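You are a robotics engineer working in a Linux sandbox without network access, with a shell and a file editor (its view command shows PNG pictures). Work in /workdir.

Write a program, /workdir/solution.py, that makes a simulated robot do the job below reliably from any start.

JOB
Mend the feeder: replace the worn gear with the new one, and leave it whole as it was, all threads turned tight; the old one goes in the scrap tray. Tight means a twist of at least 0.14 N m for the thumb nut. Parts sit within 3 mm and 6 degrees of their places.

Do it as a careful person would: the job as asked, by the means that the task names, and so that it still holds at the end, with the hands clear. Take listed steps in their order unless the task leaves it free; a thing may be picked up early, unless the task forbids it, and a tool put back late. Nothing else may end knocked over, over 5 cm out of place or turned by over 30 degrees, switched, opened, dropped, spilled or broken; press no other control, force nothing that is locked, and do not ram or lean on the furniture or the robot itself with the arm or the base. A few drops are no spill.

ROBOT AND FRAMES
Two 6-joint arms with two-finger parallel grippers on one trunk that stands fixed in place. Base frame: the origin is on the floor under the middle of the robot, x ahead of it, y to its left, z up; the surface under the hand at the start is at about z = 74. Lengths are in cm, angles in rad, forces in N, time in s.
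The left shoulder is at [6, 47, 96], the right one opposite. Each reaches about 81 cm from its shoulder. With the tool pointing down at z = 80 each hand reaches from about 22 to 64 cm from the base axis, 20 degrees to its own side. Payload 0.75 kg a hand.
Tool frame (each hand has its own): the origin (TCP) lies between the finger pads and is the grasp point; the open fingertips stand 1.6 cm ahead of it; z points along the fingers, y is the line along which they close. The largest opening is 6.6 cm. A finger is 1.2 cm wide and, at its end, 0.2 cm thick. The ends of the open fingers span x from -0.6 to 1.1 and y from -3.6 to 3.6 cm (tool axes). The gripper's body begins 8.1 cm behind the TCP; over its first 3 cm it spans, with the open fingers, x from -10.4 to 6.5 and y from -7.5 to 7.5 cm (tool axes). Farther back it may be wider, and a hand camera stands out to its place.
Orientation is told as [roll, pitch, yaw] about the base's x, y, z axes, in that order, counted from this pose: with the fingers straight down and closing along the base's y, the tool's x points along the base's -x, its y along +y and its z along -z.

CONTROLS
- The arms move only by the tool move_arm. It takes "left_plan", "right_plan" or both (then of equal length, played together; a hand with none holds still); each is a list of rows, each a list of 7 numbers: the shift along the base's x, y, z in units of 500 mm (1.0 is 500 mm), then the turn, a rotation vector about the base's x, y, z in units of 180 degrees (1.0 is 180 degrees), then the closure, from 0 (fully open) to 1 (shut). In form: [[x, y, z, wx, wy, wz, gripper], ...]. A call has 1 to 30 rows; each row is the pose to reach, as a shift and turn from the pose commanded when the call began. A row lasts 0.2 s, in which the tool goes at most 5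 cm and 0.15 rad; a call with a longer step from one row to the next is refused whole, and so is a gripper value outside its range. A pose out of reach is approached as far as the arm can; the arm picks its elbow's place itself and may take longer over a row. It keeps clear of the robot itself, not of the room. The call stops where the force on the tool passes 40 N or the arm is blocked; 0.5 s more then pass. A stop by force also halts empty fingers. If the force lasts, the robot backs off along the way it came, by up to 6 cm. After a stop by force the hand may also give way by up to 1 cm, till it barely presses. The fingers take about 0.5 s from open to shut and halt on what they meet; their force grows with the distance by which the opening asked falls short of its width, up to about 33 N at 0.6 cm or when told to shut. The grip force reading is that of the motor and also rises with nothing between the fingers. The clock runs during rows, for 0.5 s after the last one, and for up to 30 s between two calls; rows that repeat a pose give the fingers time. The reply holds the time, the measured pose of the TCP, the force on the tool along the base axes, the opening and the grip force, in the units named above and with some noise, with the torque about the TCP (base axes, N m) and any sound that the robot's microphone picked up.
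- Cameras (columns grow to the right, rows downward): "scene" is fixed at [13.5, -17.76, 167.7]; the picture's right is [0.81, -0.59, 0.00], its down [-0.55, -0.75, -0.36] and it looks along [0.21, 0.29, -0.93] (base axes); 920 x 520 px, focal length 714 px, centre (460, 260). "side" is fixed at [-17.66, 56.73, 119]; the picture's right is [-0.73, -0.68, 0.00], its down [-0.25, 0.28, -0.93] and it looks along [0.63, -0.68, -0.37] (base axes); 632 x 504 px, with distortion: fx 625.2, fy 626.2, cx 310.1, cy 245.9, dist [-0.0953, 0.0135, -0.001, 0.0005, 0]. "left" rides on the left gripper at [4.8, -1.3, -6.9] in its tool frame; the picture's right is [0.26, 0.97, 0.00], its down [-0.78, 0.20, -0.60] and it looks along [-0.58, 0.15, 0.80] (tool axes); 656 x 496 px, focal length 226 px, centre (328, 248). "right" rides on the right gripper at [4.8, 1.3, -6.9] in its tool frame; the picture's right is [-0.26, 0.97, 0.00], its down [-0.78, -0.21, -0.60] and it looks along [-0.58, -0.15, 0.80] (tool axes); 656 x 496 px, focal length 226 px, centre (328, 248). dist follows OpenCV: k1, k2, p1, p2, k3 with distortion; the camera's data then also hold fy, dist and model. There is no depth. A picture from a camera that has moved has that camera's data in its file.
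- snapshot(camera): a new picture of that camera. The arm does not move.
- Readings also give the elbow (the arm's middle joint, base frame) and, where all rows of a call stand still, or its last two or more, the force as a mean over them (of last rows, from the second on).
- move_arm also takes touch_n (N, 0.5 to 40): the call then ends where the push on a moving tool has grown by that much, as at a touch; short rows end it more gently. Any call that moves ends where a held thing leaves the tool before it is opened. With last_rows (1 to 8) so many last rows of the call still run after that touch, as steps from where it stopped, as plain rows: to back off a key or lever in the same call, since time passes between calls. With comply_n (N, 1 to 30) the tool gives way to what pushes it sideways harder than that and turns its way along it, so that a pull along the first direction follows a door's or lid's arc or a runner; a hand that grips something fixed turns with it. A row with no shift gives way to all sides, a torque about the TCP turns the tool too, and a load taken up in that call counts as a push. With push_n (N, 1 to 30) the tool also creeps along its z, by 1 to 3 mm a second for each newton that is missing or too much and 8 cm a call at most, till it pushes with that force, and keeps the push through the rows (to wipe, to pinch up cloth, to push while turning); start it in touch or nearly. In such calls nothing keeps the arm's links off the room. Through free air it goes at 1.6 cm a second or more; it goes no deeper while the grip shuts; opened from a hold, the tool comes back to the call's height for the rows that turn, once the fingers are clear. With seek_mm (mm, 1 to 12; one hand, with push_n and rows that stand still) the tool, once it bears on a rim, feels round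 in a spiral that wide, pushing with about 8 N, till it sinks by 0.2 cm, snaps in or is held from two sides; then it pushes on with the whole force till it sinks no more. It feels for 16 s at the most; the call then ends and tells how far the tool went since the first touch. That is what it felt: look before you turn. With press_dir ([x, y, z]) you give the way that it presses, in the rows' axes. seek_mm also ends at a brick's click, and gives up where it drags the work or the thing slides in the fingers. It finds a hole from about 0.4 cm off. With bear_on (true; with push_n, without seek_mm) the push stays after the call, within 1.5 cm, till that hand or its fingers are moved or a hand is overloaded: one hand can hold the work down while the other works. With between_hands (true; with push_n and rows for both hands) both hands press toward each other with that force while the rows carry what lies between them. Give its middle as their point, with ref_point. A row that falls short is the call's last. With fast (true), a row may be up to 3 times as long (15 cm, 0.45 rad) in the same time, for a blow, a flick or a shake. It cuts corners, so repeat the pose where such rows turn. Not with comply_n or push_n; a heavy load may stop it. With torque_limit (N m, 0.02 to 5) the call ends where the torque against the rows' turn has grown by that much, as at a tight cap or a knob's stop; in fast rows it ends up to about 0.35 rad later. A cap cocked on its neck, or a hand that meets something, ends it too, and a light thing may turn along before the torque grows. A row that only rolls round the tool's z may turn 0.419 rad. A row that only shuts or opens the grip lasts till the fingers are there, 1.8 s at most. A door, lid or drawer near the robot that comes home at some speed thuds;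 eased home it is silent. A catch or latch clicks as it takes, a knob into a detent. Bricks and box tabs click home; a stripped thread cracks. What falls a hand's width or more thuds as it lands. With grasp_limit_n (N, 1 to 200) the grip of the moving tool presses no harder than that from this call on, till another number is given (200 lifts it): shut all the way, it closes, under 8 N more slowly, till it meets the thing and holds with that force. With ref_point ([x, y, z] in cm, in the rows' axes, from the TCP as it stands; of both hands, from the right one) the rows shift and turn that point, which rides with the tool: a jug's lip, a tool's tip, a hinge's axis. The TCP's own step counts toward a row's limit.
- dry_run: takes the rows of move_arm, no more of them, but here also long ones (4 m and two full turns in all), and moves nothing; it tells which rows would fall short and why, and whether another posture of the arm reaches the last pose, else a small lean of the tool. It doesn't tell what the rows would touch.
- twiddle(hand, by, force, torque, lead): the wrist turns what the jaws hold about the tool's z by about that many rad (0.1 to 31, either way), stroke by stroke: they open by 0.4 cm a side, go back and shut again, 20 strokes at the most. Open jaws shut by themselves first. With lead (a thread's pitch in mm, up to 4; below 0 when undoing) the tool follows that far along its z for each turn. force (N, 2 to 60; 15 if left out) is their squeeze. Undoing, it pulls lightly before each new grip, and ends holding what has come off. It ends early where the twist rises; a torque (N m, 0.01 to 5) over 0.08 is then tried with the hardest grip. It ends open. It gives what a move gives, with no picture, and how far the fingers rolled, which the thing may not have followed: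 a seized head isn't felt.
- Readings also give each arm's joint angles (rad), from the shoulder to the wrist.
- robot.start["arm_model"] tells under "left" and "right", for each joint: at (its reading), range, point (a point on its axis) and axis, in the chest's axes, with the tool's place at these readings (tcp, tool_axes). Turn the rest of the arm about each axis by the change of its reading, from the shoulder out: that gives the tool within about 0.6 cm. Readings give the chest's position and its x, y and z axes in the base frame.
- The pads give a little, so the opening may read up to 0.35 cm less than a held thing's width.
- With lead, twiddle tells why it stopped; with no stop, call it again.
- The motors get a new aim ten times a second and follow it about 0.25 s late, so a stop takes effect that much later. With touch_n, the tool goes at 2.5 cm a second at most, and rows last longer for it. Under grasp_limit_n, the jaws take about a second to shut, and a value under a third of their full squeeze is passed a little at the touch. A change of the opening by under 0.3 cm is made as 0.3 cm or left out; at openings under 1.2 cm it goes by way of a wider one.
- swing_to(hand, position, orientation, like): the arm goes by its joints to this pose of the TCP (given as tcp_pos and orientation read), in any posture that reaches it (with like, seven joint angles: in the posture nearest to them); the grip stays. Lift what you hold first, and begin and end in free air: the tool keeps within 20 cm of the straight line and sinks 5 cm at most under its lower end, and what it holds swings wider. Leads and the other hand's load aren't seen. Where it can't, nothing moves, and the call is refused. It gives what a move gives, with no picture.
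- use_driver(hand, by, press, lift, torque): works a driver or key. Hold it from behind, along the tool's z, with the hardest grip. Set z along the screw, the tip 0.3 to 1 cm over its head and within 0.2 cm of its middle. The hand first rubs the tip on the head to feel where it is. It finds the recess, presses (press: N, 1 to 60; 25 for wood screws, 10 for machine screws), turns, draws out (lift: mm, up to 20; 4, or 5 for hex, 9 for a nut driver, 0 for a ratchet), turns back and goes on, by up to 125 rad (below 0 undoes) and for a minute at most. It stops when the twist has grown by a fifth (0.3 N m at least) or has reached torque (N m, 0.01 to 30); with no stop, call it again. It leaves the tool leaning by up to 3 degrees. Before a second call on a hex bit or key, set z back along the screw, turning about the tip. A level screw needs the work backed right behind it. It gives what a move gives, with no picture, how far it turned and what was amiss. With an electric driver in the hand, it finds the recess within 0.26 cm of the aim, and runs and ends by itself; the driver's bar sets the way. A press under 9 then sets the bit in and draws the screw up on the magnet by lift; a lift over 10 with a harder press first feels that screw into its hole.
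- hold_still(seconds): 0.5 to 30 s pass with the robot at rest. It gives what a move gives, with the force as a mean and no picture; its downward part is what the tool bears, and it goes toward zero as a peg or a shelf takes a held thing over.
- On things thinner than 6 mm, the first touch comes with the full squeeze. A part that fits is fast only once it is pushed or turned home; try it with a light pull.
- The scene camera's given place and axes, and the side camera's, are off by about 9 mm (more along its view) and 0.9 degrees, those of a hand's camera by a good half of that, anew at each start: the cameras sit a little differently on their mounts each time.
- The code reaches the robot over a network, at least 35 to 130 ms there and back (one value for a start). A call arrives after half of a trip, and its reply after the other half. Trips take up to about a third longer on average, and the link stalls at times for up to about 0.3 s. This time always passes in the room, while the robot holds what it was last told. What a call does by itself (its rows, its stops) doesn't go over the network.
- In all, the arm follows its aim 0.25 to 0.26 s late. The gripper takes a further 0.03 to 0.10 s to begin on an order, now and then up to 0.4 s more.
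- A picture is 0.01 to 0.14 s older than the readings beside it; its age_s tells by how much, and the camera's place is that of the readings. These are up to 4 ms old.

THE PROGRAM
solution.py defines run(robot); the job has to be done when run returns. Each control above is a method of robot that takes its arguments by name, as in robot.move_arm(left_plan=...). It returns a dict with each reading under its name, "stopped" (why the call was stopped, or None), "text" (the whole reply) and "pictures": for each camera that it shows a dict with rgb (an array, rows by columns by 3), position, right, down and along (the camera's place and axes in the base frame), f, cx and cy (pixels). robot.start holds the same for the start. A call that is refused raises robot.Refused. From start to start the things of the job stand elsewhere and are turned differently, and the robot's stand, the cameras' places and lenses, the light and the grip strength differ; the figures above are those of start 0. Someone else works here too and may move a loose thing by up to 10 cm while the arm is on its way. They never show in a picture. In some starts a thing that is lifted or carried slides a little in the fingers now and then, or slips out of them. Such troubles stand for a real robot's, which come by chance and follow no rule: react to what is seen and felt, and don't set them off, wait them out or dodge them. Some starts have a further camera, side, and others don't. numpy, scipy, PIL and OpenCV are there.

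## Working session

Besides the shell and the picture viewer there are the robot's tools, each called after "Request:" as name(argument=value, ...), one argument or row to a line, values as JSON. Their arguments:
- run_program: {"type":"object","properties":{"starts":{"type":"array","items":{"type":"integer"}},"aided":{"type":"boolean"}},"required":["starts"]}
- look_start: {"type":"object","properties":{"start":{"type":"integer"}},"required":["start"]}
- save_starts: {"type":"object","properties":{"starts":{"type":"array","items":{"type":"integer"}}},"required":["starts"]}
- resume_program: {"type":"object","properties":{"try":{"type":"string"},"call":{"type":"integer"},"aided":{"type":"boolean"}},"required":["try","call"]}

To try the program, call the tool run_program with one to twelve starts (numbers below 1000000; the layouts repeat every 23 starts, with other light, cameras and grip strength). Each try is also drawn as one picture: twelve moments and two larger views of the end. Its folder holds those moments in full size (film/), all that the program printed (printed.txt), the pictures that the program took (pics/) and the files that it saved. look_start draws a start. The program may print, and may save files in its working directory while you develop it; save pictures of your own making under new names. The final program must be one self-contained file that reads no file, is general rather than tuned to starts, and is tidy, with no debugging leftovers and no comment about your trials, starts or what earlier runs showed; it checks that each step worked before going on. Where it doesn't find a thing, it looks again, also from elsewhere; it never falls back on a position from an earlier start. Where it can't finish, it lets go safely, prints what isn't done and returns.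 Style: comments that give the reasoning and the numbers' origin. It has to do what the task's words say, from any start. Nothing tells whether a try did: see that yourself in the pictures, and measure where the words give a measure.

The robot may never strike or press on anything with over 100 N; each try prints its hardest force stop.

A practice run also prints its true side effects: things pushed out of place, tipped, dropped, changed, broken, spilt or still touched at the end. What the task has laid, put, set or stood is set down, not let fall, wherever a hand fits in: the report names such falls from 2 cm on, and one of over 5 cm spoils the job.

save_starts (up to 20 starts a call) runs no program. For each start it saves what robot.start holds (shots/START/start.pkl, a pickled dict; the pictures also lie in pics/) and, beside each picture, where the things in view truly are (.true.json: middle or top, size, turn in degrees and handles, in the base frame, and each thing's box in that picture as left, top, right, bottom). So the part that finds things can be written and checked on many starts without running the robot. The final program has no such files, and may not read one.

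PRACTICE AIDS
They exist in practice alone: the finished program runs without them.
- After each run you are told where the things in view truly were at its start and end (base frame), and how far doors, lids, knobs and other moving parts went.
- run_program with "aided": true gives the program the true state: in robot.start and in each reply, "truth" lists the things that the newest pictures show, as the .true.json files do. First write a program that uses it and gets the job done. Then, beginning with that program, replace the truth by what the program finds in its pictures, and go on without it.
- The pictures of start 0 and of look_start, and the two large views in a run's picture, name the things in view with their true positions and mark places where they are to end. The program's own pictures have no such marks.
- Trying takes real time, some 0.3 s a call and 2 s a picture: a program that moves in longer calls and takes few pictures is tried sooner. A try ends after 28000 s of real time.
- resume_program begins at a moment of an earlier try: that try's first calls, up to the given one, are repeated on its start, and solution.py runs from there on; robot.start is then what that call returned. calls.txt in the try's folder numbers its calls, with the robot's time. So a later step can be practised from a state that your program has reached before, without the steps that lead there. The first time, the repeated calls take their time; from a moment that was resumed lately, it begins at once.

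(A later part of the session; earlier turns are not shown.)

```bash
cd /workdir && cat src/50_job.py
```

```text
# ---------------------------------------------------------------- the job

CARRY = 11.4        # height of fingertips or a part's foot on the way: the whole feeder is 10 high
PAD = 0.25          # the middle of the pads' ends lies this far along the tool's x
STROKE = 2.85       # the wrist rolls this far to either side of its middle
TEETH = 1.94        # what the fingers read on a gear's teeth
PITCH = 0.08        # of the nut's thread
TIGHT = 0.21        # N m over the wrist's own friction: 0.14 is asked, and readings scatter by 0.03


def turns(span, step):
    return [upright([0, 0, 0], angle * DEG) for angle in range(0, span, step)]


def title(name):
    return PARTS[name].title if name in PARTS else 'scrap tray'


class Job:
    """Knows where everything is, and moves the parts one at a time.

    Places count from the feeder as the scene camera first shows it; each hand learns its own
    errors against that. A part is in `mounted`, in `loose`, in a hand, or else has to be sought.
    """

    def __init__(self, robot):
        _J['job'] = self; robot = SPY(robot)  #dbg
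        self.robot = robot
        self.hands = [Hand(robot, 'left'), Hand(robot, 'right')]
        self.active = None
        self.mounted, self.loose = ['worn', 'cover', 'nut', 'wheel'], {}
        self.last_seen, self.mistaken = {}, []
        self.thread = 0.0       # how far the nut has been undone, rad
        self.twists = []        # what the wrist has read in running it down

    # ---- what is where

    def feeder_model(self, sharp=('cover',)):
        return FRAME + [Solid(piece.stuff, piece.points + PARTS[name].seat, piece.sharp and name in sharp)
                        for name in self.mounted for piece in solids(MODEL[name])]

    def bodies(self, but=None):
        """Everything on the bench as (model, pose)."""
        bodies = [(FRAME, self.feeder)] + [(MODEL[name], self.seat(name)) for name in self.mounted if name != but]
        return bodies + [(MODEL[name], pose) for name, pose in self.loose.items() if name != but]

    def seat(self, name, height=None):
        x, y, z = PARTS[name].seat
        return self.feeder @ Pose([x, y, z if height is None else height])

    def survey(self):
        """A scene picture with both arms out of the way."""
        self.use(None)
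        view = View(self.robot.snapshot(camera='scene')['pictures']['scene'])
        self.bench = Bench(view)
        KEEP('scene', view)  #dbg
        return view

    def find_feeder(self):
        model = self.feeder_model(sharp=('cover', 'wheel'))
        for _ in range(3):
            view = self.survey()
            merit, pose = max(scan(view, self.bench, model, turns(360, 15), ()), key=itemgetter(0), default=(0, None))
            LOG('feeder', merit, pose and pose.p, pose and pose.yaw / DEG)  #dbg
            if merit > 0.55:    # the feeder has 0.7 or more, nothing else 0.4
                self.feeder = upright([*pose.p[:2], BENCH], pose.yaw)
                return view
        raise Trouble('the feeder is not to be seen')

    def sight(self, name, view, others):
        """Take the likeliest place of a thing in a view; of two alike, the one nearer to where it last was."""
        last, rests = self.last_seen.get(name, self.feeder.p), turns(dict(tray=90, cover=180).get(name, 1), 10)
        found = [(merit - np.interp(length((pose.p - last)[:2]), [0, 20, 60], [0, 0.08, 1]), pose)
                 for merit, pose in scan(view, self.bench, MODEL[name], rests, others)
                 if all(length((pose.p - place)[:2]) > 1.5 for place in self.mistaken)]
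        merit, pose = max(found, key=itemgetter(0), default=(0, None))
        LOG('sight', name, [f'{m:.2f} {(p.p - self.feeder.p)[:2]}' for m, p in sorted(found, key=lambda e: -e[0])[:5]])  #dbg
        if merit < 0.45:
            return False
        around = pose @ (2.5 * np.array([rest.R[0] for rest in turns(360, 30)]))
        if name != 'tray' and self.bench.bare[self.bench.cell(around)].mean() < 0.2:
            pose = Pose(view.onto_level(pose.p, BENCH + FLOOR), pose.R)
        self.loose[name] = upright(pose.p, pose.yaw)
        TRUTH(name, pose)  #dbg
        return True

    def seek(self, name):
        """Look for a thing with the scene camera, then with a hand's from three sides of its last place."""
        if self.sight(name, self.survey(), self.bodies()):
            return
        last = self.last_seen.get(name, self.feeder.p)
        hand = self.choose(last, self.worker, 6 * DEG)
        self.use(hand)
        hand.set_opening(OPENING)
        for yaw in np.array([0, -90, 90]) * DEG:
            above = pointing_down([*last[:2], BENCH + 19], yaw) @ Pose([3, 0, 0])
            self.approach(hand, hand.leaned(above)[0], 0)
            if self.sight(name, self.see(hand, name + '_seek'), self.bodies() + hand.in_the_way()):
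                return
        raise Trouble(f'the {title(name)} is not to be seen')

    def see(self, hand, tag=''):
        """A hand picture, from which the hand's errors and the sit of its load are brought up to date."""
        view = hand.look()
        hand.see_fixed(view, self.feeder_model(), self.feeder, [(MODEL[name], at) for name, at in self.loose.items()])
        if hand.held:
            hand.see_held(view, self.bodies())
            TRUTH(hand.held, hand.pose @ hand.grip)  #dbg
        KEEP(tag, view, hand)  #dbg
        return view

    def spot(self, hand, view, name, reach):
        """Find a loose thing in a hand picture, near where it should be."""
        expected, others = self.loose.pop(name), self.bodies() + hand.in_the_way()
        angles = (-12, -6, 0, 6, 12) if name in ('cover', 'tray') else (0,)
        start, score = search(view, MODEL[name], [expected @ upright([0, 0, 0], a * DEG) for a in angles], others, reach)
        fit = fit_part(view, name, [start], expected, [2, 2, 0.1, 0.01, 0.01, 0.2], others)
        LOG('spot', name, score, fit.share, fit.count, fit.pose.p - self.feeder.p, 'moved', fit.pose.p - expected.p)  #dbg
        TRUTH(name, fit.pose)  #dbg
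        if score < 0.55 or fit.share < 0.55:
            self.mistaken = self.mistaken[-2:] + [expected.p]
            raise Mishap(f'the {title(name)} is not where it was')
        self.mistaken = []
        self.loose[name], self.last_seen[name] = upright(fit.pose.p, fit.pose.yaw), fit.pose.p

    def sits(self, hand, view, name, height):
        """How far a part is seen over this height on its pin; None if it isn't seen there."""
        place, others = self.seat(name, height), self.bodies(but=name) + hand.in_the_way()
        starts = [place.shifted(UP * dz) for dz in (0, 0.4, -0.4)]
        fit = fit_part(view, name, starts, place, [0.05, 0.05, 0.5, 0.02, 0.02, 0.08], others)
        LOG('sits', name, fit.share, fit.count, fit.pose.p - place.p)  #dbg
        TRUTH(name, fit.pose)  #dbg
        return fit.pose.p[2] - place.p[2] if fit.share > 0.5 else None

    # ---- getting about

    def use(self, hand):
        """Only one arm is over the work at a time; the other waits at its own side, out of the scene picture."""
        if self.active not in (None, hand):
            rest = self.active
            rest.travel(rest.pose.shifted(UP * max(0, CARRY + 6 - rest.height)), self.parked(rest))
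            rest.swing(rest.command)
        self.active = hand
        if hand and not hand.calibrated:
            self.calibrate(hand)

    @staticmethod
    def parked(hand):
        return pointing_down([28, 45 * hand.sign, 100])

    def calibrate(self, hand):
        """Look at the fingers and the feeder from well above, then closer."""
        for back, aside, height in ((6, 0, 18), (9, 4, 20), (5, -3, 16), (10, 0, 24)):
            hand.set_opening(OPENING)
            hand.travel(pointing_down(self.feeder.p + [-back, aside * hand.sign, height]))
            view = hand.look()
            known = hand.see_fingers(view) and hand.see_fixed(view, self.feeder_model(), self.feeder)
            KEEP('calib', view, hand)  #dbg
            if known:
                hand.set_opening(3.0)
                hand.see_fingers(hand.look())
                hand.travel(pointing_down(self.feeder.p + [-4, 0, CARRY + TIP + 0.5]))
                view = hand.look()
                hand.calibrated = hand.see_fixed(view, self.feeder_model(), self.feeder)
                KEEP('calib', view, hand)  #dbg
                if hand.calibrated:
                    return
            hand.forget()
        raise Trouble(f'the {hand.side} camera does not show the feeder')

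    def approach(self, hand, tool, height):
        """Go over everything to a pose, but stay so far above it."""
        def aloft(pose):
            return pose.shifted(UP * max(0, CARRY - hand.height_at(pose)))
        hand.travel(aloft(hand.pose), aloft(tool), tool.shifted(UP * height))

    def clearance(self, tool, opening, but=None):
        points = tool @ gripper_points(opening)
        return min([self.bench.gap(points)] + [piece.gap(pose.inv() @ points) for model, pose in self.bodies(but)
                                               for piece in solids(model) if piece.points[:, 2].max() > FLOOR])

    def stance(self, hand, tools, name, yaw):
        """The best of these tool poses, leaned as far as the reach asks. Room round the gripper
        counts most, then a lean that the pads can pivot with, then the wished yaw."""
        def cost(tool):
            room = self.clearance(tool, PARTS[name].opening, but=name)
            at_stop = abs(hand.angles_for(tool)[5]) > STROKE
            return 6 * max(1.5 - room, 0) + 20 * abs(tool.R[2, 1]) + abs(wrap(tool.yaw - yaw)) + 100 * at_stop
        best = min((hand.leaned(tool)[0] for tool in tools), key=cost)
        LOG('stance', name, 'yaw', best.yaw / DEG, 'lean', 180 - best.tilt / DEG, 'room', self.clearance(best, PARTS[name].opening, but=name), 'cost', cost(best))  #dbg
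        return best

    @property
    def across(self):
        """The tool's yaw at the feeder: the fingers close across the cover, clear of the posts."""
        return self.feeder.yaw - np.pi / 2

    @staticmethod
    def grasp(name, place, yaw, pad=PAD):
        return pointing_down(place + UP * (PARTS[name].tips + TIP), yaw) @ Pose([-pad, 0, 0])

    # ---- taking

    def close_on(self, hand, name, tool):
        """Go down round a part and shut the fingers. On a gear's teeth they are too low: it is taken by its hub."""
        hand.slide(tool)
        if hand.height > hand.height_at(tool) + 0.5:
            raise Mishap(f'the fingers came down on something at the {title(name)}')
        for higher in (0, 0.3):
            hand.settle(tool.shifted(UP * higher), 0.1)
            hand.set_opening(-1)
            STATE(hand, 'shut', tool)  #dbg
            if abs(hand.width - PARTS[name].width) < 0.3:
                return
            if name not in ('worn', 'new') or abs(hand.width - TEETH) > 0.2:
                break
            hand.set_opening(PARTS[name].opening)
        raise Mishap(f'the fingers have no proper hold of the {title(name)}')

    def hold(self, hand, name, place):
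        """Note that the part has come into the hand; the pads have set it square between them."""
        grip = hand.pose.inv() @ place
        axis = grip.R[:, 2]
        hand.held, hand.grip = name, Pose(grip.p * [1, 0, 1], turn_onto(axis, axis * [1, 0, 1]) @ grip.R)
        self.loose.pop(name, None)
        if name in self.mounted:
            self.mounted.remove(name)

    def reach_for(self, hand, name, tool):
        """Come down to just over a mounted part, looking on the way."""
        hand.set_opening(PARTS[name].opening)
        self.approach(hand, tool, 3.2)
        hand.swing(hand.command)
        self.see(hand, name + '_a')
        hand.slide(tool.shifted(UP * 1.6), 0.5)
        self.see(hand, name + '_b')

    def take_off(self, hand, name):
        place = self.seat(name)
        if name == 'nut':
            self.unscrew(hand)
        else:
            tool = self.grasp(name, place.p, self.across)
            self.reach_for(hand, name, tool)
            self.close_on(hand, name, tool)
            self.hold(hand, name, place)
        # Push fits let go at up to 25 N; the arm stops at 40.
        if not hand.rise(PARTS[name].entry + 0.8 - hand.height, limit=35):
            self.let_go(hand)
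            self.mounted.append(name)
            raise Mishap(f'the {name} does not come off')

    def pick_up(self, hand, name):
        """Take a loose part, if possible just as it was laid down, so that it keeps its turn."""
        hand.set_opening(PARTS[name].opening)
        place = self.loose[name]
        yaws = place.yaw + np.array([-1, 1]) * np.pi / 2 if name == 'cover' else self.across + np.arange(24) * np.pi / 12
        tool = self.stance(hand, [self.grasp(name, place.p, yaw) for yaw in yaws], name, self.across)
        relative = place.inv() @ tool

        def aim():
            now = self.loose[name]
            return (now if name == 'cover' else Pose(now.p, place.R)) @ relative

        self.approach(hand, tool, 3.8)
        hand.swing(hand.command)
        self.spot(hand, self.see(hand, name + '_a'), name, 45)
        if length((aim().p - hand.pose.p)[:2]) > 1.0:
            hand.travel(aim().shifted(UP * 3.5))
        hand.slide(aim().shifted(UP * 1.8), 0.5)
        self.spot(hand, self.see(hand, name + '_b'), name, 15)
        self.close_on(hand, name, aim())
        now = self.loose[name]
        self.hold(hand, name, now if name == 'cover' else upright(now.p, hand.pose.yaw - self.across + self.feeder.yaw))
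        hand.rise(0.8)

    # ---- putting

    def let_go(self, hand):
        """Open where the hand is, and draw the fingers straight up off the part. Returns where that is left."""
        name, place = hand.held, hand.pose @ hand.grip
        hand.relax()
        hand.held = None
        hand.set_opening(PARTS[name].opening)
        STATE(hand, 'open')  #dbg
        hand.rise(1.2)
        hand.travel(hand.pose.shifted(UP * 2.2))
        return place

    def set_down(self, hand, tool):
        """Lower the load till the bench or the tray bears it."""
        name = hand.held
        hand.slide(tool.shifted(UP * 0.6), 0.5)
        if hand.slide(tool.shifted(-1.2 * UP)) or hand.height > hand.height_at(tool) + 0.7:
            raise Mishap(f'the {name} did not meet the ground where it should')
        level = (tool @ hand.point)[2]
        place = self.let_go(hand)
        self.loose[name] = upright([*place.p[:2], level], place.yaw)
        self.last_seen[name] = place.p
        self.spot(hand, self.see(hand, name + '_left'), name, 25)

    def lay_aside(self, hand, reachers):
        """Lay the load on bare bench near the feeder, where these hands reach well and it is in nobody's way."""
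        name, grid = hand.held, Bench.GRID[::4, ::4].reshape(-1, 3)
        room = self.bench.room[self.bench.cell(grid)]
        for other, at in self.loose.items():
            room = np.minimum(room, np.linalg.norm(grid - at.p, axis=1) - np.linalg.norm(MODEL[other][0].points[:, :2], axis=1).max())
        room = room - np.linalg.norm(MODEL[name][0].points[:, :2], axis=1).max()
        far = np.max([np.linalg.norm((grid - each.shoulder)[:, :2], axis=1) for each in reachers], axis=0)
        behind = np.maximum(grid[:, 0] - self.feeder.p[0], 0)
        cost = (np.linalg.norm(grid - self.feeder.p, axis=1) + 8 * np.maximum(3.5 - room, 0) + 4 * np.maximum(far - 56, 0)
                + 2 * np.maximum(7 - self.bench.inland[self.bench.cell(grid)], 0) + behind + 1e3 * (room < 0.5))
        spots = grid[np.argsort(cost)[:40]]
        for margin in (2.0, 0.7):
            for yaw in self.feeder.yaw + np.array([0, 90, 45, -45]) * DEG:
                for spot in spots:
                    tool = upright(spot, yaw) @ hand.grip.inv()
                    if self.clearance(tool, PARTS[name].opening) > margin:
                        LOG('lay', name, spot - self.feeder.p, yaw / DEG, 'room', self.bench.room[self.bench.cell(spot)])  #dbg
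                        self.approach(hand, tool, 2.5)
                        self.see(hand, name + '_lay')
                        return self.set_down(hand, upright(spot, yaw) @ hand.grip.inv())
        raise Trouble('there is no room on the bench')

    def scrap(self, hand):
        """Stand the worn gear in the tray; in a far tray, 1.5 cm to the near side."""
        def aim(yaws):
            tray = self.loose['tray'].p + UP * FLOOR
            spot = tray + 1.5 * unit((hand.shoulder - tray) * [1, 1, 0]) * (hand.lean_at(tray) > 0)
            return self.stance(hand, [upright(spot, yaw) @ hand.grip.inv() for yaw in yaws], 'worn', self.across)

        tool = aim(self.feeder.yaw + np.arange(24) * np.pi / 12)
        self.approach(hand, tool, 5.0)
        self.spot(hand, self.see(hand, 'tray'), 'tray', 45)
        tool = aim([(tool @ hand.grip).yaw])
        hand.travel(tool.shifted(UP * 2.5))
        self.set_down(hand, tool)

    def seen_height(self, hand):
        """The load's height by a picture. In touch the links give, so the readings are up to 0.4 cm low."""
        error, doubt = hand.error, hand.doubt
        hand.doubt = doubt + np.diag(np.square([0.3 * DEG] * 6 + [0] * 6 + [0.1, 0.1, 0.3]))
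        self.see(hand, hand.held + '_down')
        height = hand.height
        hand.error, hand.doubt = error, doubt
        return height

    def put_on(self, hand):
        """Thread the load onto its pin. A miss only makes it stand on the pin's tip: it is lifted and aimed anew."""
        name, part = hand.held, PARTS[hand.held]

        def at(height):
            return self.seat(name, height) @ upright([0, 0, 0], spin) @ hand.grip.inv()

        spin = np.pi * (abs(wrap((self.feeder @ hand.grip.inv()).yaw - self.across)) > np.pi / 2)
        self.approach(hand, at(part.entry), 2.0)
        self.see(hand, name + '_i')
        for push in (10, 10, 14, 18):
            hand.slide(at(part.entry + 0.9))
            self.see(hand, name + '_j')
            hand.slide(at(part.entry + 0.35))
            hand.settle(at(part.entry + 0.35))
            hand.heard.clear()
            hand.slide(at(part.rests - 0.9), 0.25, push)
            felt = hand.height  #dbg
            height = self.seen_height(hand)
            LOG('put_on', name, 'felt', felt, 'seen', height)  #dbg
            if height < part.rests + 0.2:
                break
            hand.relax()
            hand.slide(at(part.entry + 1.5), 0.45, 25)
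        else:
            raise Mishap(f'the {name} does not go on')
        if name == 'wheel':
            hand.slide(hand.pose.shifted(-0.6 * UP), 0.25, 28, until='snap')
        self.let_go(hand)
        self.mounted.append(name)
        if self.sits(hand, self.see(hand, name + '_on'), name, part.rests) is None:
            self.mounted.remove(name)
            raise Mishap(f'the {name} has not stayed on')

    def press_wheel(self, hand):
        """Unless the wheel has snapped on already, press on its top with the shut fingers till it does."""
        top = pointing_down(self.seat('wheel').p + UP * (1.6 + TIP), self.across) @ Pose([-PAD, 0, 0])
        for _ in range(3):
            if 'snap' in hand.heard:
                return
            hand.travel(top.shifted(UP * 2))
            hand.set_opening(0.2)
            hand.slide(top.shifted(-1.0 * UP), 0.25, 35, until='snap')
            hand.relax()
            hand.travel(top.shifted(UP * 2))
            hand.swing(hand.command)
        if 'snap' not in hand.heard:
            raise Trouble('the wheel was not heard to snap on')

    # ---- the thumb nut

    def nut_height(self):
        return PARTS['nut'].seat[2] + np.clip(PITCH * self.thread / (2 * np.pi), 0, 0.5)

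    def grip_nut(self, hand, roll):
        """From just over the nut, roll the wrist to this angle and take the nut on the wrist's axis."""
        hand.roll(roll - hand.rolled)
        tool = self.grasp('nut', self.seat('nut', self.nut_height()).p, hand.pose.yaw, pad=0)
        self.close_on(hand, 'nut', tool)

    def release_nut(self, hand):
        hand.relax()
        hand.set_opening(PARTS['nut'].opening)

    def unscrew(self, hand):
        """Turn the nut back stroke by stroke, till a light pull lifts it."""
        self.reach_for(hand, 'nut', self.grasp('nut', self.seat('nut').p, self.across, pad=0))
        for _ in range(16):
            self.grip_nut(hand, -STROKE)
            start = hand.rolled
            hand.roll(STROKE - start)
            self.thread += hand.rolled - start
            STATE(hand, f'undone {self.thread:.1f}')  #dbg
            place = self.seat('nut', self.nut_height())
            held = hand.pose.inv() @ place
            if hand.rise(0.7, limit=10):
                self.hold(hand, 'nut', hand.pose @ Pose(held.p, held.R) @ upright([0, 0, 0], hand.pose.yaw - self.across))
                return
            self.release_nut(hand)
        raise Trouble('the thumb nut does not come off')

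    def turn_nut(self, hand, angle):
        """Turn the gripped nut clockwise, and tell the twist beyond the wrist's friction.

        That friction is the usual reading, as the nut runs freely nearly all the way.
        """
        hand.roll(-angle)
        self.thread -= angle
        self.twists.append(hand.twist)
        LOG(f'  screw #{_J["n"]} {self.thread:.2f} tw {hand.twist:.2f} over {hand.twist - np.median(self.twists[:30]):.2f} w {hand.width} B {hand.bearing:.1f} z {hand.height:.2f}')  #dbg
        return hand.twist - np.median(self.twists[:30])

    def stroke_down(self, hand):
        """One stroke; True if it ended early on the nut's twist. Once the nut bears, that grows by 0.55 N m per rad.

        Pads that slip under it would walk off the nut after a radian, so that ends the stroke too.
        """
        self.grip_nut(hand, STROKE)
        over, hard = [0.0] * 8, False
        while hand.rolled > 0.1 - STROKE and not hard:
            # The last stroke of undoing may have been idle, so the seat can come that much earlier.
            angle = 0.1 if max(over[-2:]) > 0.07 else 0.25 if self.thread < 2 * STROKE + 1 else 1.0
            over.append(self.turn_nut(hand, min(angle, hand.rolled + STROKE)))
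            hard = np.median(over[-3:]) >= TIGHT or min(over[-8:]) > 0.07
        self.release_nut(hand)
        return hard

    def screw_down(self, hand):
        """Run the nut down till it is hard to turn, see that it is down, and try its twist with a fresh grip."""
        tool = self.grasp('nut', self.seat('nut').p, self.across, pad=0)
        self.reach_for(hand, 'nut', tool)
        for _ in range(20):
            if not self.stroke_down(hand):
                continue
            hand.rise(1.5)
            hand.roll(hand.sign * hand.angles_for(tool)[5] - hand.rolled)
            gap = self.sits(hand, self.see(hand, 'nut_tight'), 'nut', None)
            if gap is None or gap > 0.15:
                continue
            self.grip_nut(hand, hand.rolled)
            twist = np.median([self.turn_nut(hand, 0.03) for _ in range(6)][1:])
            self.release_nut(hand)
            LOG('PROBE', twist)  #dbg
            if twist >= TIGHT - 0.03:
                hand.rise(1.5)
                return
        raise Trouble('the thumb nut does not get tight')

    # ---- the steps

    def choose(self, place, first, lean):
        """The hand for a place: `first`, unless it would lean more than this and the other is better off."""
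        second = self.hands[first is self.hands[0]]
        return first if first.lean_at(place) <= max(lean, second.lean_at(place) + 3 * DEG) else second

    def recover(self, name):
        """After a mishap: lay down what is held, get clear, and look whether the part is on the feeder."""
        hand = self.active
        if hand is None:
            return
        if name not in self.loose:
            self.last_seen[name] = hand.pose.p
        if hand.held:
            hand.relax()
            hand.rise(1.5, 30)
            self.lay_aside(hand, [hand])
            return
        hand.set_opening(max(hand.width, PARTS[name].opening))
        hand.rise(1.0)
        hand.travel(hand.pose.shifted(UP * max(0, CARRY - hand.height)))
        hand.swing(hand.command)
        self.loose.pop(name, None)
        if name in self.mounted:
            self.mounted.remove(name)
        if hand is self.worker and length((hand.pose.p - self.seat(name).p)[:2]) < 5:
            hand.travel(self.grasp(name, self.seat(name, CARRY).p, self.across))
            if self.sits(hand, self.see(hand, name + '_lost'), name, PARTS[name].seat[2]) is not None:
                self.mounted.append(name)

    def move(self, name, goal):
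        """Bring a part to the 'bench', the 'tray' or the 'feeder'. What one hand can't reach, the other hands on."""
        for _ in range(8):
            try:
                LOG('MOVE', name, goal, f'#{_J.get("n")}')  #dbg
                if name not in self.mounted and name not in self.loose:
                    self.seek(name)
                if goal == 'tray' and 'tray' not in self.loose:
                    self.seek('tray')
                if goal == 'bench' and name in self.loose:
                    return
                giver = self.choose(self.loose['tray'].p, self.worker, 12 * DEG) if goal == 'tray' else self.worker
                taker = self.worker if name in self.mounted else self.choose(self.loose[name].p, giver, 6 * DEG)
                self.use(taker)
                (self.take_off if name in self.mounted else self.pick_up)(taker, name)
                if taker is not giver:
                    self.lay_aside(taker, self.hands)
                    continue
                if goal == 'bench':
                    return self.lay_aside(giver, [giver])
                return self.scrap(giver) if goal == 'tray' else self.put_on(giver)
            except Mishap as mishap:
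                print(f'Trying again: {mishap}.')
                LOG('MISHAP', mishap, f'#{_J.get("n")}')  #dbg
                self.recover(name)
        raise Trouble(f'the {PARTS[name].title} could not be brought to the {goal}')

    def run(self):
        for hand in self.hands:
            hand.swing(hand.angles_for(self.parked(hand)))
        view = self.find_feeder()
        self.worker = min(self.hands, key=lambda hand: length(self.seat('nut').p - hand.shoulder))
        for name in ('tray', 'new'):
            if not self.sight(name, view, self.bodies()):
                self.seek(name)
        for name in ('wheel', 'nut', 'cover'):
            self.move(name, 'bench')
        self.move('worn', 'tray')
        for name in ('new', 'cover', 'nut'):
            self.move(name, 'feeder')
        self.screw_down(self.worker)
        self.move('wheel', 'feeder')
        self.press_wheel(self.worker)
        self.survey()
        LOG('DONE', f'#{_J.get("n")}')  #dbg


def run(robot):
    job = Job(robot)
    try:
        job.run()
    except (Trouble, Mishap) as trouble:
        print(f'Not finished: {trouble}.')
        LOG('FAILED', trouble)  #dbg
```

```bash
cd /workdir && cat src/10_geometry.py src/20_models.py src/30_vision.py src/35_bench.py
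```

```text
import copy
import re
from collections import namedtuple
from operator import attrgetter, itemgetter

import cv2
import numpy as np
from scipy.ndimage import distance_transform_edt
from scipy.spatial import ConvexHull
from scipy.spatial.transform import Rotation

DEG = np.pi / 180
UP = np.array([0.0, 0.0, 1.0])


# ---------------------------------------------------------------- geometry

def turn(vector):
    return Rotation.from_rotvec(np.array(vector, float)).as_matrix()


def length(vector):
    return float(np.linalg.norm(vector))


def unit(vector):
    return np.asarray(vector, float) / max(length(vector), 1e-9)


def beyond(vector, band):
    """What is left of a vector when it is shortened by `band`."""
    return unit(vector) * max(length(vector) - band, 0)


def wrap(angle, period=2 * np.pi):
    return (angle + period / 2) % period - period / 2


def turn_onto(a, b):
    """The least rotation that takes direction a to direction b."""
    axis = np.cross(a, b)
    return turn(unit(axis) * np.arctan2(length(axis), np.dot(a, b)))


class Pose:
    """A rigid placement. A twist is (shift, rotation vector about the pose's own origin)."""

    def __init__(self, p=(0, 0, 0), R=np.eye(3)):
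        self.p, self.R = np.array(p, float), np.array(R, float)

    def __matmul__(self, other):
        if isinstance(other, Pose):
            return Pose(self.R @ other.p + self.p, self.R @ other.R)
        return np.asarray(other, float) @ self.R.T + self.p

    def inv(self):
        return Pose(-self.R.T @ self.p, self.R.T)

    def plus(self, twist):
        return Pose(self.p + twist[:3], turn(twist[3:]) @ self.R)

    def minus(self, other):
        return np.r_[self.p - other.p, Rotation.from_matrix(self.R @ other.R.T).as_rotvec()]

    def shifted(self, shift):
        return Pose(self.p + shift, self.R)

    def turned(self, R, point):
        """Rotated by R about a point that is given in the pose's own frame."""
        return Pose(self @ point - R @ self.R @ point, R @ self.R)

    @property
    def yaw(self):
        return np.arctan2(-self.R[0, 1], self.R[1, 1])

    @property
    def tilt(self):
        return np.arccos(np.clip(self.R[2, 2], -1, 1))


def angle_between(a, b):
    return np.arccos(np.clip(unit(a) @ unit(b), -1, 1))


def upright(p, yaw=0.0):
    return Pose(p, turn(UP * yaw))


TOOL_DOWN = np.diag([-1.0, 1.0, -1.0])     # the pose from which orientations are counted


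def pointing_down(p, yaw=0.0):
    return Pose(p, turn(UP * yaw) @ TOOL_DOWN)


class Solid:
    """A convex piece of one stuff. Only outlines of pieces that are `sharp` are fitted."""

    def __init__(self, stuff, points, sharp=True):
        self.stuff, self.points, self.sharp = stuff, np.array(points, float), sharp
        faces = ConvexHull(self.points).equations
        self.faces = faces[np.unique(faces.round(4), axis=0, return_index=True)[1]]

    def entry(self, origin, rays):
        """How far along each ray the piece is met; inf where it is missed."""
        slope = rays @ self.faces[:, :3].T
        slope[slope == 0] = 1e-12
        t = -(self.faces[:, :3] @ origin + self.faces[:, 3]) / slope
        near = np.where(slope < 0, t, -np.inf).max(1)
        far = np.where(slope > 0, t, np.inf).min(1)
        return np.where((near < far) & (near > 0), near, np.inf)

    def gap(self, points):
        """How far the nearest of these points is from the piece, at least."""
        return (points @ self.faces[:, :3].T + self.faces[:, 3]).max(1).min()


class Ring:
    """A level rim that shows within an outline, of a hole or a top face; it may have twelve lobes this high."""

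    def __init__(self, radius, z, y=0.0, lobes=0.0):
        self.centre, self.radius, self.lobes = np.array([0.0, y, z]), radius, lobes

    def points(self, count, lobed):
        a = np.linspace(0, 2 * np.pi, count, endpoint=False)
        radii = self.radius + lobed * self.lobes * np.cos(12 * a)
        return self.centre + radii[:, None] * np.c_[np.cos(a), np.sin(a), 0 * a]


def box(x, y, z, chamfer=0.0):
    """Corners of a box; x, y, z are ranges, or half sizes where they are single numbers."""
    spans = [(-s, s) if np.isscalar(s) else s for s in (x, y, z)]
    points = []
    for ends in np.ndindex(2, 2, 2):
        corner = np.array([span[end] for span, end in zip(spans, ends)], float)
        inward = chamfer * (1 - 2 * np.array(ends))
        points += [corner + inward * (1 - axis) for axis in np.eye(3)] if chamfer else [corner]
    return points


def lathe(profile, x=0.0, y=0.0, sides=24):
    """Corners of a round piece with a profile of (radius, z); the facets straddle the circle."""
    a = np.arange(sides) * 2 * np.pi / sides
    grow = 1 + (np.pi / sides) ** 2 / 3
    return np.concatenate([np.c_[x + grow * r * np.cos(a), y + grow * r * np.sin(a), np.full(sides, z)]
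                           for r, z in profile])


# ---------------------------------------------------------------- the things
# Sizes are in cm, measured in close pictures. Each body has its origin in the middle of its foot.
# The feeder's origin is on its shaft; the stud for the nut is on its -y side.

BENCH = 74.0
FLOOR = 0.4     # of the tray and of the dish, over the bench
POST = 3.3      # from the shaft to the two posts that bear the cover
TIP = 1.6       # the fingertips stand this far ahead of the TCP

FRAME = [Solid('blue', box(3.2, 3.2, (0, 2.1), 0.27)),
         Solid('blue', box(1.17, 5.41, (0, 0.41))),
         Solid('motor', box(2.0, 2.0, (2.1, 4.4), 0.2), sharp=False),
         Solid('red', box(2.285, 4.185, (4.4, 4.99), 0.125)),
         Solid('red', lathe([(0.56, 5), (0.56, 7.19)], y=POST, sides=16)),
         Solid('red', lathe([(0.56, 5), (0.56, 7.19)], y=-POST, sides=16)),
         Solid('lever', box((-4.49, 1.5), (2.06, 2.64), (5.15, 5.5))),
         Solid('idler', lathe([(0.65, 5.2), (0.65, 6.3)], y=1.9, sides=12), sharp=False),
         Solid('tube', box((1.2, 3.6), (0.7, 1.5), (5.0, 5.9)), sharp=False),
         Solid('steel', lathe([(0.25, 5.0), (0.25, 9.15), (0.1, 9.45)], sides=12), sharp=False),
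         Solid('steel', lathe([(0.24, 7.2), (0.24, 8.77), (0.1, 8.97)], y=-POST, sides=12), sharp=False),
         Solid('steel', lathe([(0.24, 7.2), (0.24, 7.7), (0.1, 7.9)], y=POST, sides=12), sharp=False)]


def gear(stuff):
    return [Solid(stuff, lathe([(1.015, 0), (1.015, 0.88)])), Solid(stuff, lathe([(0.795, 0.88), (0.795, 1.98)]))]


MODEL = dict(
    wheel=[Solid('white', lathe([(1.55, 0), (1.55, 0.9)])),
           Solid('white', lathe([(1.46, 0.9), (1.46, 1.42), (1.28, 1.6)]))],
    nut=[Solid('metal', lathe([(0.6, 0), (0.6, 0.42)]), sharp=False),
         Solid('metal', lathe([(1.06, 0.42), (1.06, 1.4)])), Ring(0.345, 1.4), Ring(1.015, 1.4, lobes=0.05)],
    cover=[Solid('yellow', box(1.7, 4.2, (0, 0.8)))] + [Ring(0.295, 0.8, y) for y in (-POST, 0, POST)],
    worn=gear('iron'),
    new=gear('brass') + [Ring(0.3, 1.98)],
    tray=[Solid('red', box(5, 5, (0, FLOOR)))]
    + [Solid('red', box((4.6, 5), 5, (0, 2.2)) @ turn(UP * k * np.pi / 2)) for k in range(4)])

# seat: where the part's foot belongs on the feeder. entry: the tip of the pin that it goes on.
# rests: the height at which it lies when merely put on. tips: the fingertips' height over its foot.
# width: what the fingers read on it. opening: room for them round it, short of the feeder's pieces.
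Part = namedtuple('Part', 'title seat entry rests tips width opening')
PARTS = dict(wheel=Part('feed wheel', (0, 0, 8.4), 9.45, 8.5, 0.3, 3.07, 4.4),
             nut=Part('thumb nut', (0, -POST, 8.0), 8.97, 8.5, 0.5, 2.05, 3.2),
             cover=Part('cover', (0, 0, 7.2), 9.45, 7.2, 0.15, 3.32, 4.8),
             worn=Part('worn gear', (0, 0, 5.0), 9.45, 5.0, 1.3, 1.48, 2.6),
             new=Part('new gear', (0, 0, 5.0), 9.45, 5.0, 1.3, 1.48, 2.8))


def solids(model):
    return [piece for piece in model if isinstance(piece, Solid)]


def middle_of(model):
    return np.mean([piece.points.mean(0) for piece in solids(model)], axis=0)


def fingers(opening):
    """Both fingers in the tool frame: the wedge at each tip, and the bulge behind it."""
    h, pieces = opening / 2, []
    for side in (1, -1):
        tip = [(x, h + y, TIP) for x in (-0.164, 0.825) for y in (0.002, 0.169)]
        back = [(-1.068, h + 0.245, -1), (1.52, h + 0.169, -1), (1.349, h + 1.303, -1), (-1.068, h + 1.303, -1)]
        rest = back + [(x, h + y, -5) for x in (-2.5, 2.4) for y in (0.3, 3.6)] + [(1.8, h + 3.0, -2.6)]
        pieces += [Solid('finger', np.array(tip + back) * [1, side, 1]),
                   Solid('finger', np.array(rest) * [1, side, 1], sharp=False)]
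    return pieces


def gripper_points(opening):
    """Points on what may strike things: the fingers' backs, the camera, and the gripper body's face."""
    points = [(x, y, -8.1) for x in np.linspace(-10.4, 6.5, 12) for y in np.linspace(-7.5, 7.5, 11)]
    points += [(x, y, -5.4) for x in (3, 5, 7) for y in np.linspace(-3.3, 3.3, 5)]
    for back in np.linspace(0, 7, 11):
        y = opening / 2 + np.interp(back, [0, 2.6, 4.2, 6.6], [0.17, 1.3, 3.0, 3.6])
        points += [(0.3 + x * (0.5 + 0.3 * back), side * y, TIP - back) for x in (-1, 0, 1) for side in (-1, 1)]
    return np.array(points)


# ---------------------------------------------------------------- pictures

def ramp(value, zero, one):
    return np.clip((value - zero) / (one - zero), 0, 1)


def tint(rgb):
    """Blueness, greenness and log brightness: shade changes only the last."""
    r, g, b = np.moveaxis(rgb, -1, 0)
    total = r + g + b + 1
    return np.stack([(b - r) / total, (2 * g - r - b) / total, np.log(total)], -1)


class View:
    """A picture, and where its camera is believed to be (axes: right, down, along).

    `slopes` are its colour gradients; `colours` tell from 0 to 1 how much a pixel looks like each
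    stuff that has a colour of its own. Grey and white things are known by their edges alone.
    """

    def __init__(self, picture):
        self.rgb = np.asarray(picture['rgb'], np.float32)
        self.f, self.centre = picture['f'], np.array([picture['cx'], picture['cy']]) - 0.5
        axes = np.array([picture['right'], picture['down'], picture['along']], float).T
        self.pose = Pose(picture['position'], Rotation.from_matrix(axes).as_matrix())
        self.size = np.array(self.rgb.shape[1::-1])
        self.smooth = cv2.GaussianBlur(self.rgb, (0, 0), 1.0)
        self.slopes = [cv2.Sobel(self.smooth, -1, *way, ksize=1, scale=0.5) for way in ((1, 0), (0, 1))]
        r, g, b = np.moveaxis(self.smooth, -1, 0)
        total = r + g + b + 20
        self.colours = dict(
            yellow=ramp((g - b) / total, 0.03, 0.10) * ramp(g / (r + 1), 0.55, 0.68),
            red=ramp((r - g) / total, 0.08, 0.20) * ramp(g / (r + 1), 0.66, 0.52),
            blue=ramp((b - r) / total, 0.17, 0.28),
            brass=ramp((r - b) / total, 0.05, 0.14) * ramp(g / (r + 1), 0.45, 0.58),
            finger=ramp(self.smooth.max(-1), 85, 50))

    def project(self, points):
        q = self.pose.inv() @ points
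        return self.centre + self.f * q[..., :2] / np.maximum(q[..., 2:], 0.5)

    def rays(self, pixels):
        xy = (np.asarray(pixels) - self.centre) / self.f
        return np.concatenate([xy, np.ones_like(xy[..., :1])], -1) @ self.pose.R.T

    def onto_level(self, point, z):
        """Where the line of sight through a point has this height."""
        ray = point - self.pose.p
        return self.pose.p + ray * (z - self.pose.p[2]) / min(ray[2], -1e-3)

    def inside(self, pixels, margin=5):
        return ((pixels > margin) & (pixels < self.size - 1 - margin)).all(-1)

    def covered(self, bodies):
        """The pixels that these bodies take up, and two more all round."""
        mask = np.zeros(self.rgb.shape[:2], np.uint8)
        for model, pose in bodies:
            for piece in solids(model):
                if piece.points[:, 2].max() > FLOOR or piece.stuff == 'finger':
                    cv2.fillConvexPoly(mask, cv2.convexHull(self.project(pose @ piece.points).round().astype(np.int32)), 1)
        return cv2.dilate(mask, np.ones((5, 5))) > 0

    def without(self, bodies):
        """The same view, with the edges and colours of these bodies wiped out."""
        view, keep = copy.copy(self), ~self.covered(bodies)
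        view.slopes = [slope * keep[..., None] for slope in self.slopes]
        view.colours = {stuff: colour * keep for stuff, colour in self.colours.items()}
        return view


class Outline:
    """The points of a body's outline that a view shows, with their normals in the picture.

    The outline of a convex piece is the hull of its projected corners. A point counts where
    the piece is the nearest thing just inside the line and other stuff lies just outside it.
    `others` are (model, pose) of whatever may hide the body or stand behind it. A `fine` outline
    has its points 3 px apart, not 5; from close by it shows the nut's lobes, and leaves out its
    flank, which is a mirror.
    """

    def __init__(self, view, model, pose, others=(), fine=True):
        own = solids(model)
        scene = [(piece, pose) for piece in own] + [(piece, at) for other, at in others for piece in solids(other)]
        stuffs = np.array([piece.stuff for piece, _ in scene] + ['air'])
        scale = view.f / length(pose.p - view.pose.p)
        step, close = 3.0 if fine else 5.0, fine and scale > 13
        found = [self.of_solid(view, piece, pose, step, k) for k, piece in enumerate(own)
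                 if piece.sharp and not (close and piece.stuff == 'metal')]
        found += [self.of_ring(view, piece, pose, max(10, int(2 * np.pi * piece.radius * scale / step)), close)
                  for piece in model if isinstance(piece, Ring) and piece.radius * scale > 3]
        owner, points, normals = (np.concatenate(column) for column in zip(*found))
        pixels = view.project(pose @ points)
        rays = view.rays(np.concatenate([pixels + s * normals for s in (-1.6, -0.3, 0.3, 1.6)]))
        depth = np.array([piece.entry(at.inv() @ view.pose.p, rays @ at.R) for piece, at in scene])
        nearest = depth.min(0).reshape(4, -1)
        first = np.where(np.isfinite(nearest), depth.argmin(0).reshape(4, -1), -1)
        edge = ((stuffs[first[0]] == stuffs[owner]) & (first[1] == owner) & (stuffs[first[2]] == stuffs[first[3]])
                & (stuffs[first[2]] != stuffs[owner]) & (stuffs[first[2]] != 'finger'))
        own_depth = (view.pose.inv() @ (pose @ points))[:, 2]
        ring = (owner < 0) & (first[1] < len(own)) & (nearest.min(0) > own_depth - 0.25)
        keep = np.where(owner < 0, ring, edge) & view.inside(pixels)
        self.points, self.pixels, self.normals = points[keep], pixels[keep], normals[keep]
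        self.stuff = np.where(owner < 0, 'ring', stuffs[owner])[keep]

    @staticmethod
    def of_solid(view, solid, pose, step, index):
        corners = view.project(pose @ solid.points)
        a = cv2.convexHull(corners.astype(np.float32), returnPoints=False)[:, 0]
        b = np.roll(a, -1)
        sides = corners[b] - corners[a]
        lengths = np.linalg.norm(sides, axis=1) + 1e-9
        ends = np.r_[0, np.cumsum(lengths)]
        along = np.arange(step / 2, ends[-1], np.clip(step, ends[-1] / 400, ends[-1] / 16))
        k = np.searchsorted(ends, along, side='right') - 1
        share = ((along - ends[k]) / lengths[k])[:, None]
        normals = sides[k][:, ::-1] * [1, -1] / lengths[k, None]
        normals *= np.sign(((corners[a[k]] - corners.mean(0)) * normals).sum(1))[:, None]
        points = solid.points[a[k]] * (1 - share) + solid.points[b[k]] * share
        return np.full(len(k), index), points, normals

    @staticmethod
    def of_ring(view, ring, pose, count, lobed):
        points = ring.points(4 * count, lobed)
        pixels = view.project(pose @ points)
        tangents = np.roll(pixels, -1, 0) - np.roll(pixels, 1, 0)
        normals = tangents[:, ::-1] * [1, -1] / (np.linalg.norm(tangents, axis=1, keepdims=True) + 1e-9)
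        normals *= np.sign(((pixels - pixels.mean(0)) * normals).sum(1))[:, None]
        return np.full(count, -1), points[::4], normals[::4]

    def edges(self, view, reach):
        """The colour step nearest to each point along its normal: offset (px), and whether there is one."""
        s = np.arange(-reach - 1.5, reach + 1.51, 0.5)
        profile = 0
        for aside in (-1, 0, 1):
            at = self.pixels + aside * self.normals[:, ::-1] * [1, -1]
            at = (at[:, None] + s[:, None] * self.normals[:, None]).astype(np.float32)
            profile = profile + cv2.remap(view.rgb, at[..., 0], at[..., 1], cv2.INTER_CUBIC,
                                          borderMode=cv2.BORDER_REPLICATE) / 3
        step, s = np.linalg.norm(profile[:, 3:] - profile[:, :-3], axis=2), s[:-3] + 0.75
        peak = (step[:, 1:-1] >= step[:, :-2]) & (step[:, 1:-1] > step[:, 2:]) & (step[:, 1:-1] > 12)
        merit = peak * np.minimum(step[:, 1:-1], 60) * np.exp(-0.5 * (s[1:-1] / reach) ** 2)
        i, j = np.arange(len(step)), merit.argmax(1) + 1
        before, here, after = step[i, j - 1], step[i, j], step[i, j + 1]
        return s[j] + 0.25 * (before - after) / np.minimum(before - 2 * here + after, -1e-3), peak.any(1)

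    def match(self, view, reach, outward=0.0):
        """How well the outline fits at each shift of up to `reach` px: colour steps across it,
        and the stuff's own colour inside but not outside. Edges of 14 levels a pixel count in full."""
        def around(image, pixel):
            return cv2.getRectSubPix(image, (2 * reach + 1,) * 2, tuple(pixel))

        score = np.zeros((2 * reach + 1,) * 2)
        for pixel, normal, stuff in zip(self.pixels + outward * self.normals, self.normals, self.stuff):
            across = cv2.addWeighted(around(view.slopes[0], pixel), normal[0], around(view.slopes[1], pixel), normal[1], 0)
            step = np.minimum(np.sqrt(np.einsum('ijk,ijk->ij', across, across)) / 14, 1)
            if stuff in view.colours:
                colour = view.colours[stuff]
                step = 0.4 * step + 0.6 * (around(colour, pixel - 2.2 * normal) - around(colour, pixel + 2.2 * normal))
            score += step
        return score / max(len(self.pixels), 8)


def search(view, model, poses, others, reach):
    """The best of these poses when each may slide across the view by `reach` px, and its score."""
    best = (-1.0, poses[0])
    for pose in poses:
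        score = Outline(view, model, pose, others, fine=False).match(view, reach)
        v, u = np.unravel_index(score.argmax(), score.shape)
        if score[v, u] > best[0]:
            middle = pose @ middle_of(model)
            ray = view.rays(view.project(middle) + [u - reach, v - reach])
            swing = Pose(R=turn_onto(middle - view.pose.p, ray))
            best = (score[v, u], Pose(view.pose.p) @ swing @ Pose(-view.pose.p) @ pose)
    return best[1], best[0]


class Fit:
    """A body's pose, drawn onto the edges in a view by robust least squares.

    `expected` and `spread` (a twist's standard deviations, or their covariance) hold what the
    picture leaves open. `share` is the part of the outline that found an edge within a pixel,
    `weight` what the picture tells about the twist (an inverse covariance).
    """

    def __init__(self, view, model, start, expected, spread, others=(), reaches=(4, 3, 2, 1.5)):
        spread = np.asarray(spread, float)
        prior = np.linalg.inv(spread if spread.ndim == 2 else np.diag(spread ** 2))
        self.pose, self.share, self.count, self.weight = start, 0.0, 0, np.zeros((6, 6))
        for reach in reaches:
            outline = Outline(view, model, self.pose, others)
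            if len(outline.points) < 8:
                self.share = 0.0
                return
            offsets, there = outline.edges(view, reach)
            edges = outline.pixels + offsets[:, None] * outline.normals

            def misses(pose):
                return ((view.project(pose @ outline.points) - edges) * outline.normals).sum(1)

            for _ in range(4):
                miss = misses(self.pose)
                slope = np.array([misses(self.pose.plus(e)) - miss for e in 1e-4 * np.eye(6)]).T / 1e-4
                # Neighbouring points err alike, so each counts as good to one pixel only.
                weights = there / (1 + (miss / (0.4 * reach)) ** 2)
                self.weight = slope.T @ (weights[:, None] * slope)
                pull = slope.T @ (weights * miss) + prior @ self.pose.minus(expected)
                self.pose = self.pose.plus(-np.linalg.solve(self.weight + prior, pull))
            good = there & (np.abs(misses(self.pose)) < 1.0)
            self.share, self.count = good.mean(), int(good.sum())


def fit_part(view, name, starts, expected, spread, others):
    """The best fit of a part from these starts. The nut is tried at three turns within the pitch of its lobes."""
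    spins = [upright([0, 0, 0], angle * DEG) for angle in ((0, -10, 10) if name == 'nut' else (0,))]
    return max((Fit(view, MODEL[name], start @ spin, expected @ spin, spread, others) for start in starts for spin in spins),
               key=attrgetter('share'))


def scan(view, bench, model, rests, others, floor=0.0):
    """Every place on the bench where a body may be lying in one of these poses, as (merit, pose).

    The bench is gone over in tiles small enough for the outline to stay alike. The merit is the
    outline's match, less half the match 5 px farther out, which is high only amid clutter.
    """
    wiped, middle, found = view.without(others), middle_of(model), []
    step = max(int((view.pose.p[2] - BENCH) / 8 / Bench.CELL), 1)
    for tile in Bench.GRID[::step, ::step][bench.outside[::step, ::step] < 0.7 * step * Bench.CELL]:
        if not view.inside(view.project(tile)):
            continue
        reach = int(0.6 * step * Bench.CELL * view.f / length(tile - view.pose.p)) + 2
        pose, score = search(wiped, model, [Pose(tile) @ rest for rest in rests], (), reach)
        rest = min(rests, key=lambda rest: length(pose.minus(rest)[3:]))
        pose = rest.shifted(view.onto_level(pose @ middle, BENCH + floor + (rest @ middle)[2]) - rest @ middle)
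        if score > 0.4 and bench.top[bench.cell(pose.p)]:
            pose = Fit(view, model, pose, pose, [1, 1, 0.02, 0.005, 0.005, 0.2], others).pose
            outline = Outline(view, model, pose, others)
            merit = outline.match(wiped, 1).max() - 0.5 * max(outline.match(wiped, 0, outward=5).max(), 0)
            found.append((merit, pose))
    return found


class Bench:
    """The bench top as one view shows it, laid out in square cells.

    `bare` is where the bench's own colour shows. `top` also takes in whatever is narrower than
    16 cm, so the things of the job lie within it, and the leaflet with its drawings does not.
    """

    CELL = 0.25
    GRID = np.stack(np.meshgrid(np.arange(10, 80, CELL), np.arange(-50, 50, CELL), [BENCH], indexing='ij'), -1)[:, :, 0]

    def __init__(self, view):
        pixels = view.project(self.GRID).astype(np.float32)
        flat = cv2.remap(view.smooth, pixels[..., 0], pixels[..., 1], cv2.INTER_LINEAR)
        # The hands' common working area is mostly bare. The bench's tint varies by 0.015 across it,
        # and is 0.04 or more from that of grey and white things.
        working = (np.abs(self.GRID[..., :2] - [40, 5]) < [10, 20]).all(-1) & view.inside(pixels)
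        self.colour = np.median(tint(flat[working]), axis=0)
        bare = (np.abs(tint(flat) - self.colour) < [0.03, 0.025, 0.45]).all(-1).astype(np.uint8)
        pieces = cv2.connectedComponents(cv2.morphologyEx(bare, cv2.MORPH_OPEN, self.disc(1)))[1]
        self.bare = pieces == np.bincount(pieces[working])[1:].argmax() + 1
        rim = len(self.disc(16))
        top = cv2.morphologyEx(np.pad(self.bare, rim).astype(np.uint8), cv2.MORPH_CLOSE, self.disc(16))
        self.top = top[rim:-rim, rim:-rim] > 0
        self.room, self.inland, self.outside = (distance_transform_edt(np.pad(mask, 1))[1:-1, 1:-1] * self.CELL
                                                for mask in (self.bare, self.top, ~self.top))

    def disc(self, diameter):
        return cv2.getStructuringElement(cv2.MORPH_ELLIPSE, (int(diameter / self.CELL) | 1,) * 2)

    def cell(self, points):
        index = np.round((np.asarray(points)[..., :2] - self.GRID[0, 0, :2]) / self.CELL).astype(int)
        return tuple(np.clip(index, 0, np.array(self.top.shape) - 1).T)

    def gap(self, points):
        """How far points keep from what borders the top. That is taken to rise at 50 degrees, as the leaflet does."""
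        out = self.outside[self.cell(points)] - self.inland[self.cell(points)]
        return ((points[:, 2] - BENCH) * np.cos(50 * DEG) - out * np.sin(50 * DEG)).min()
```

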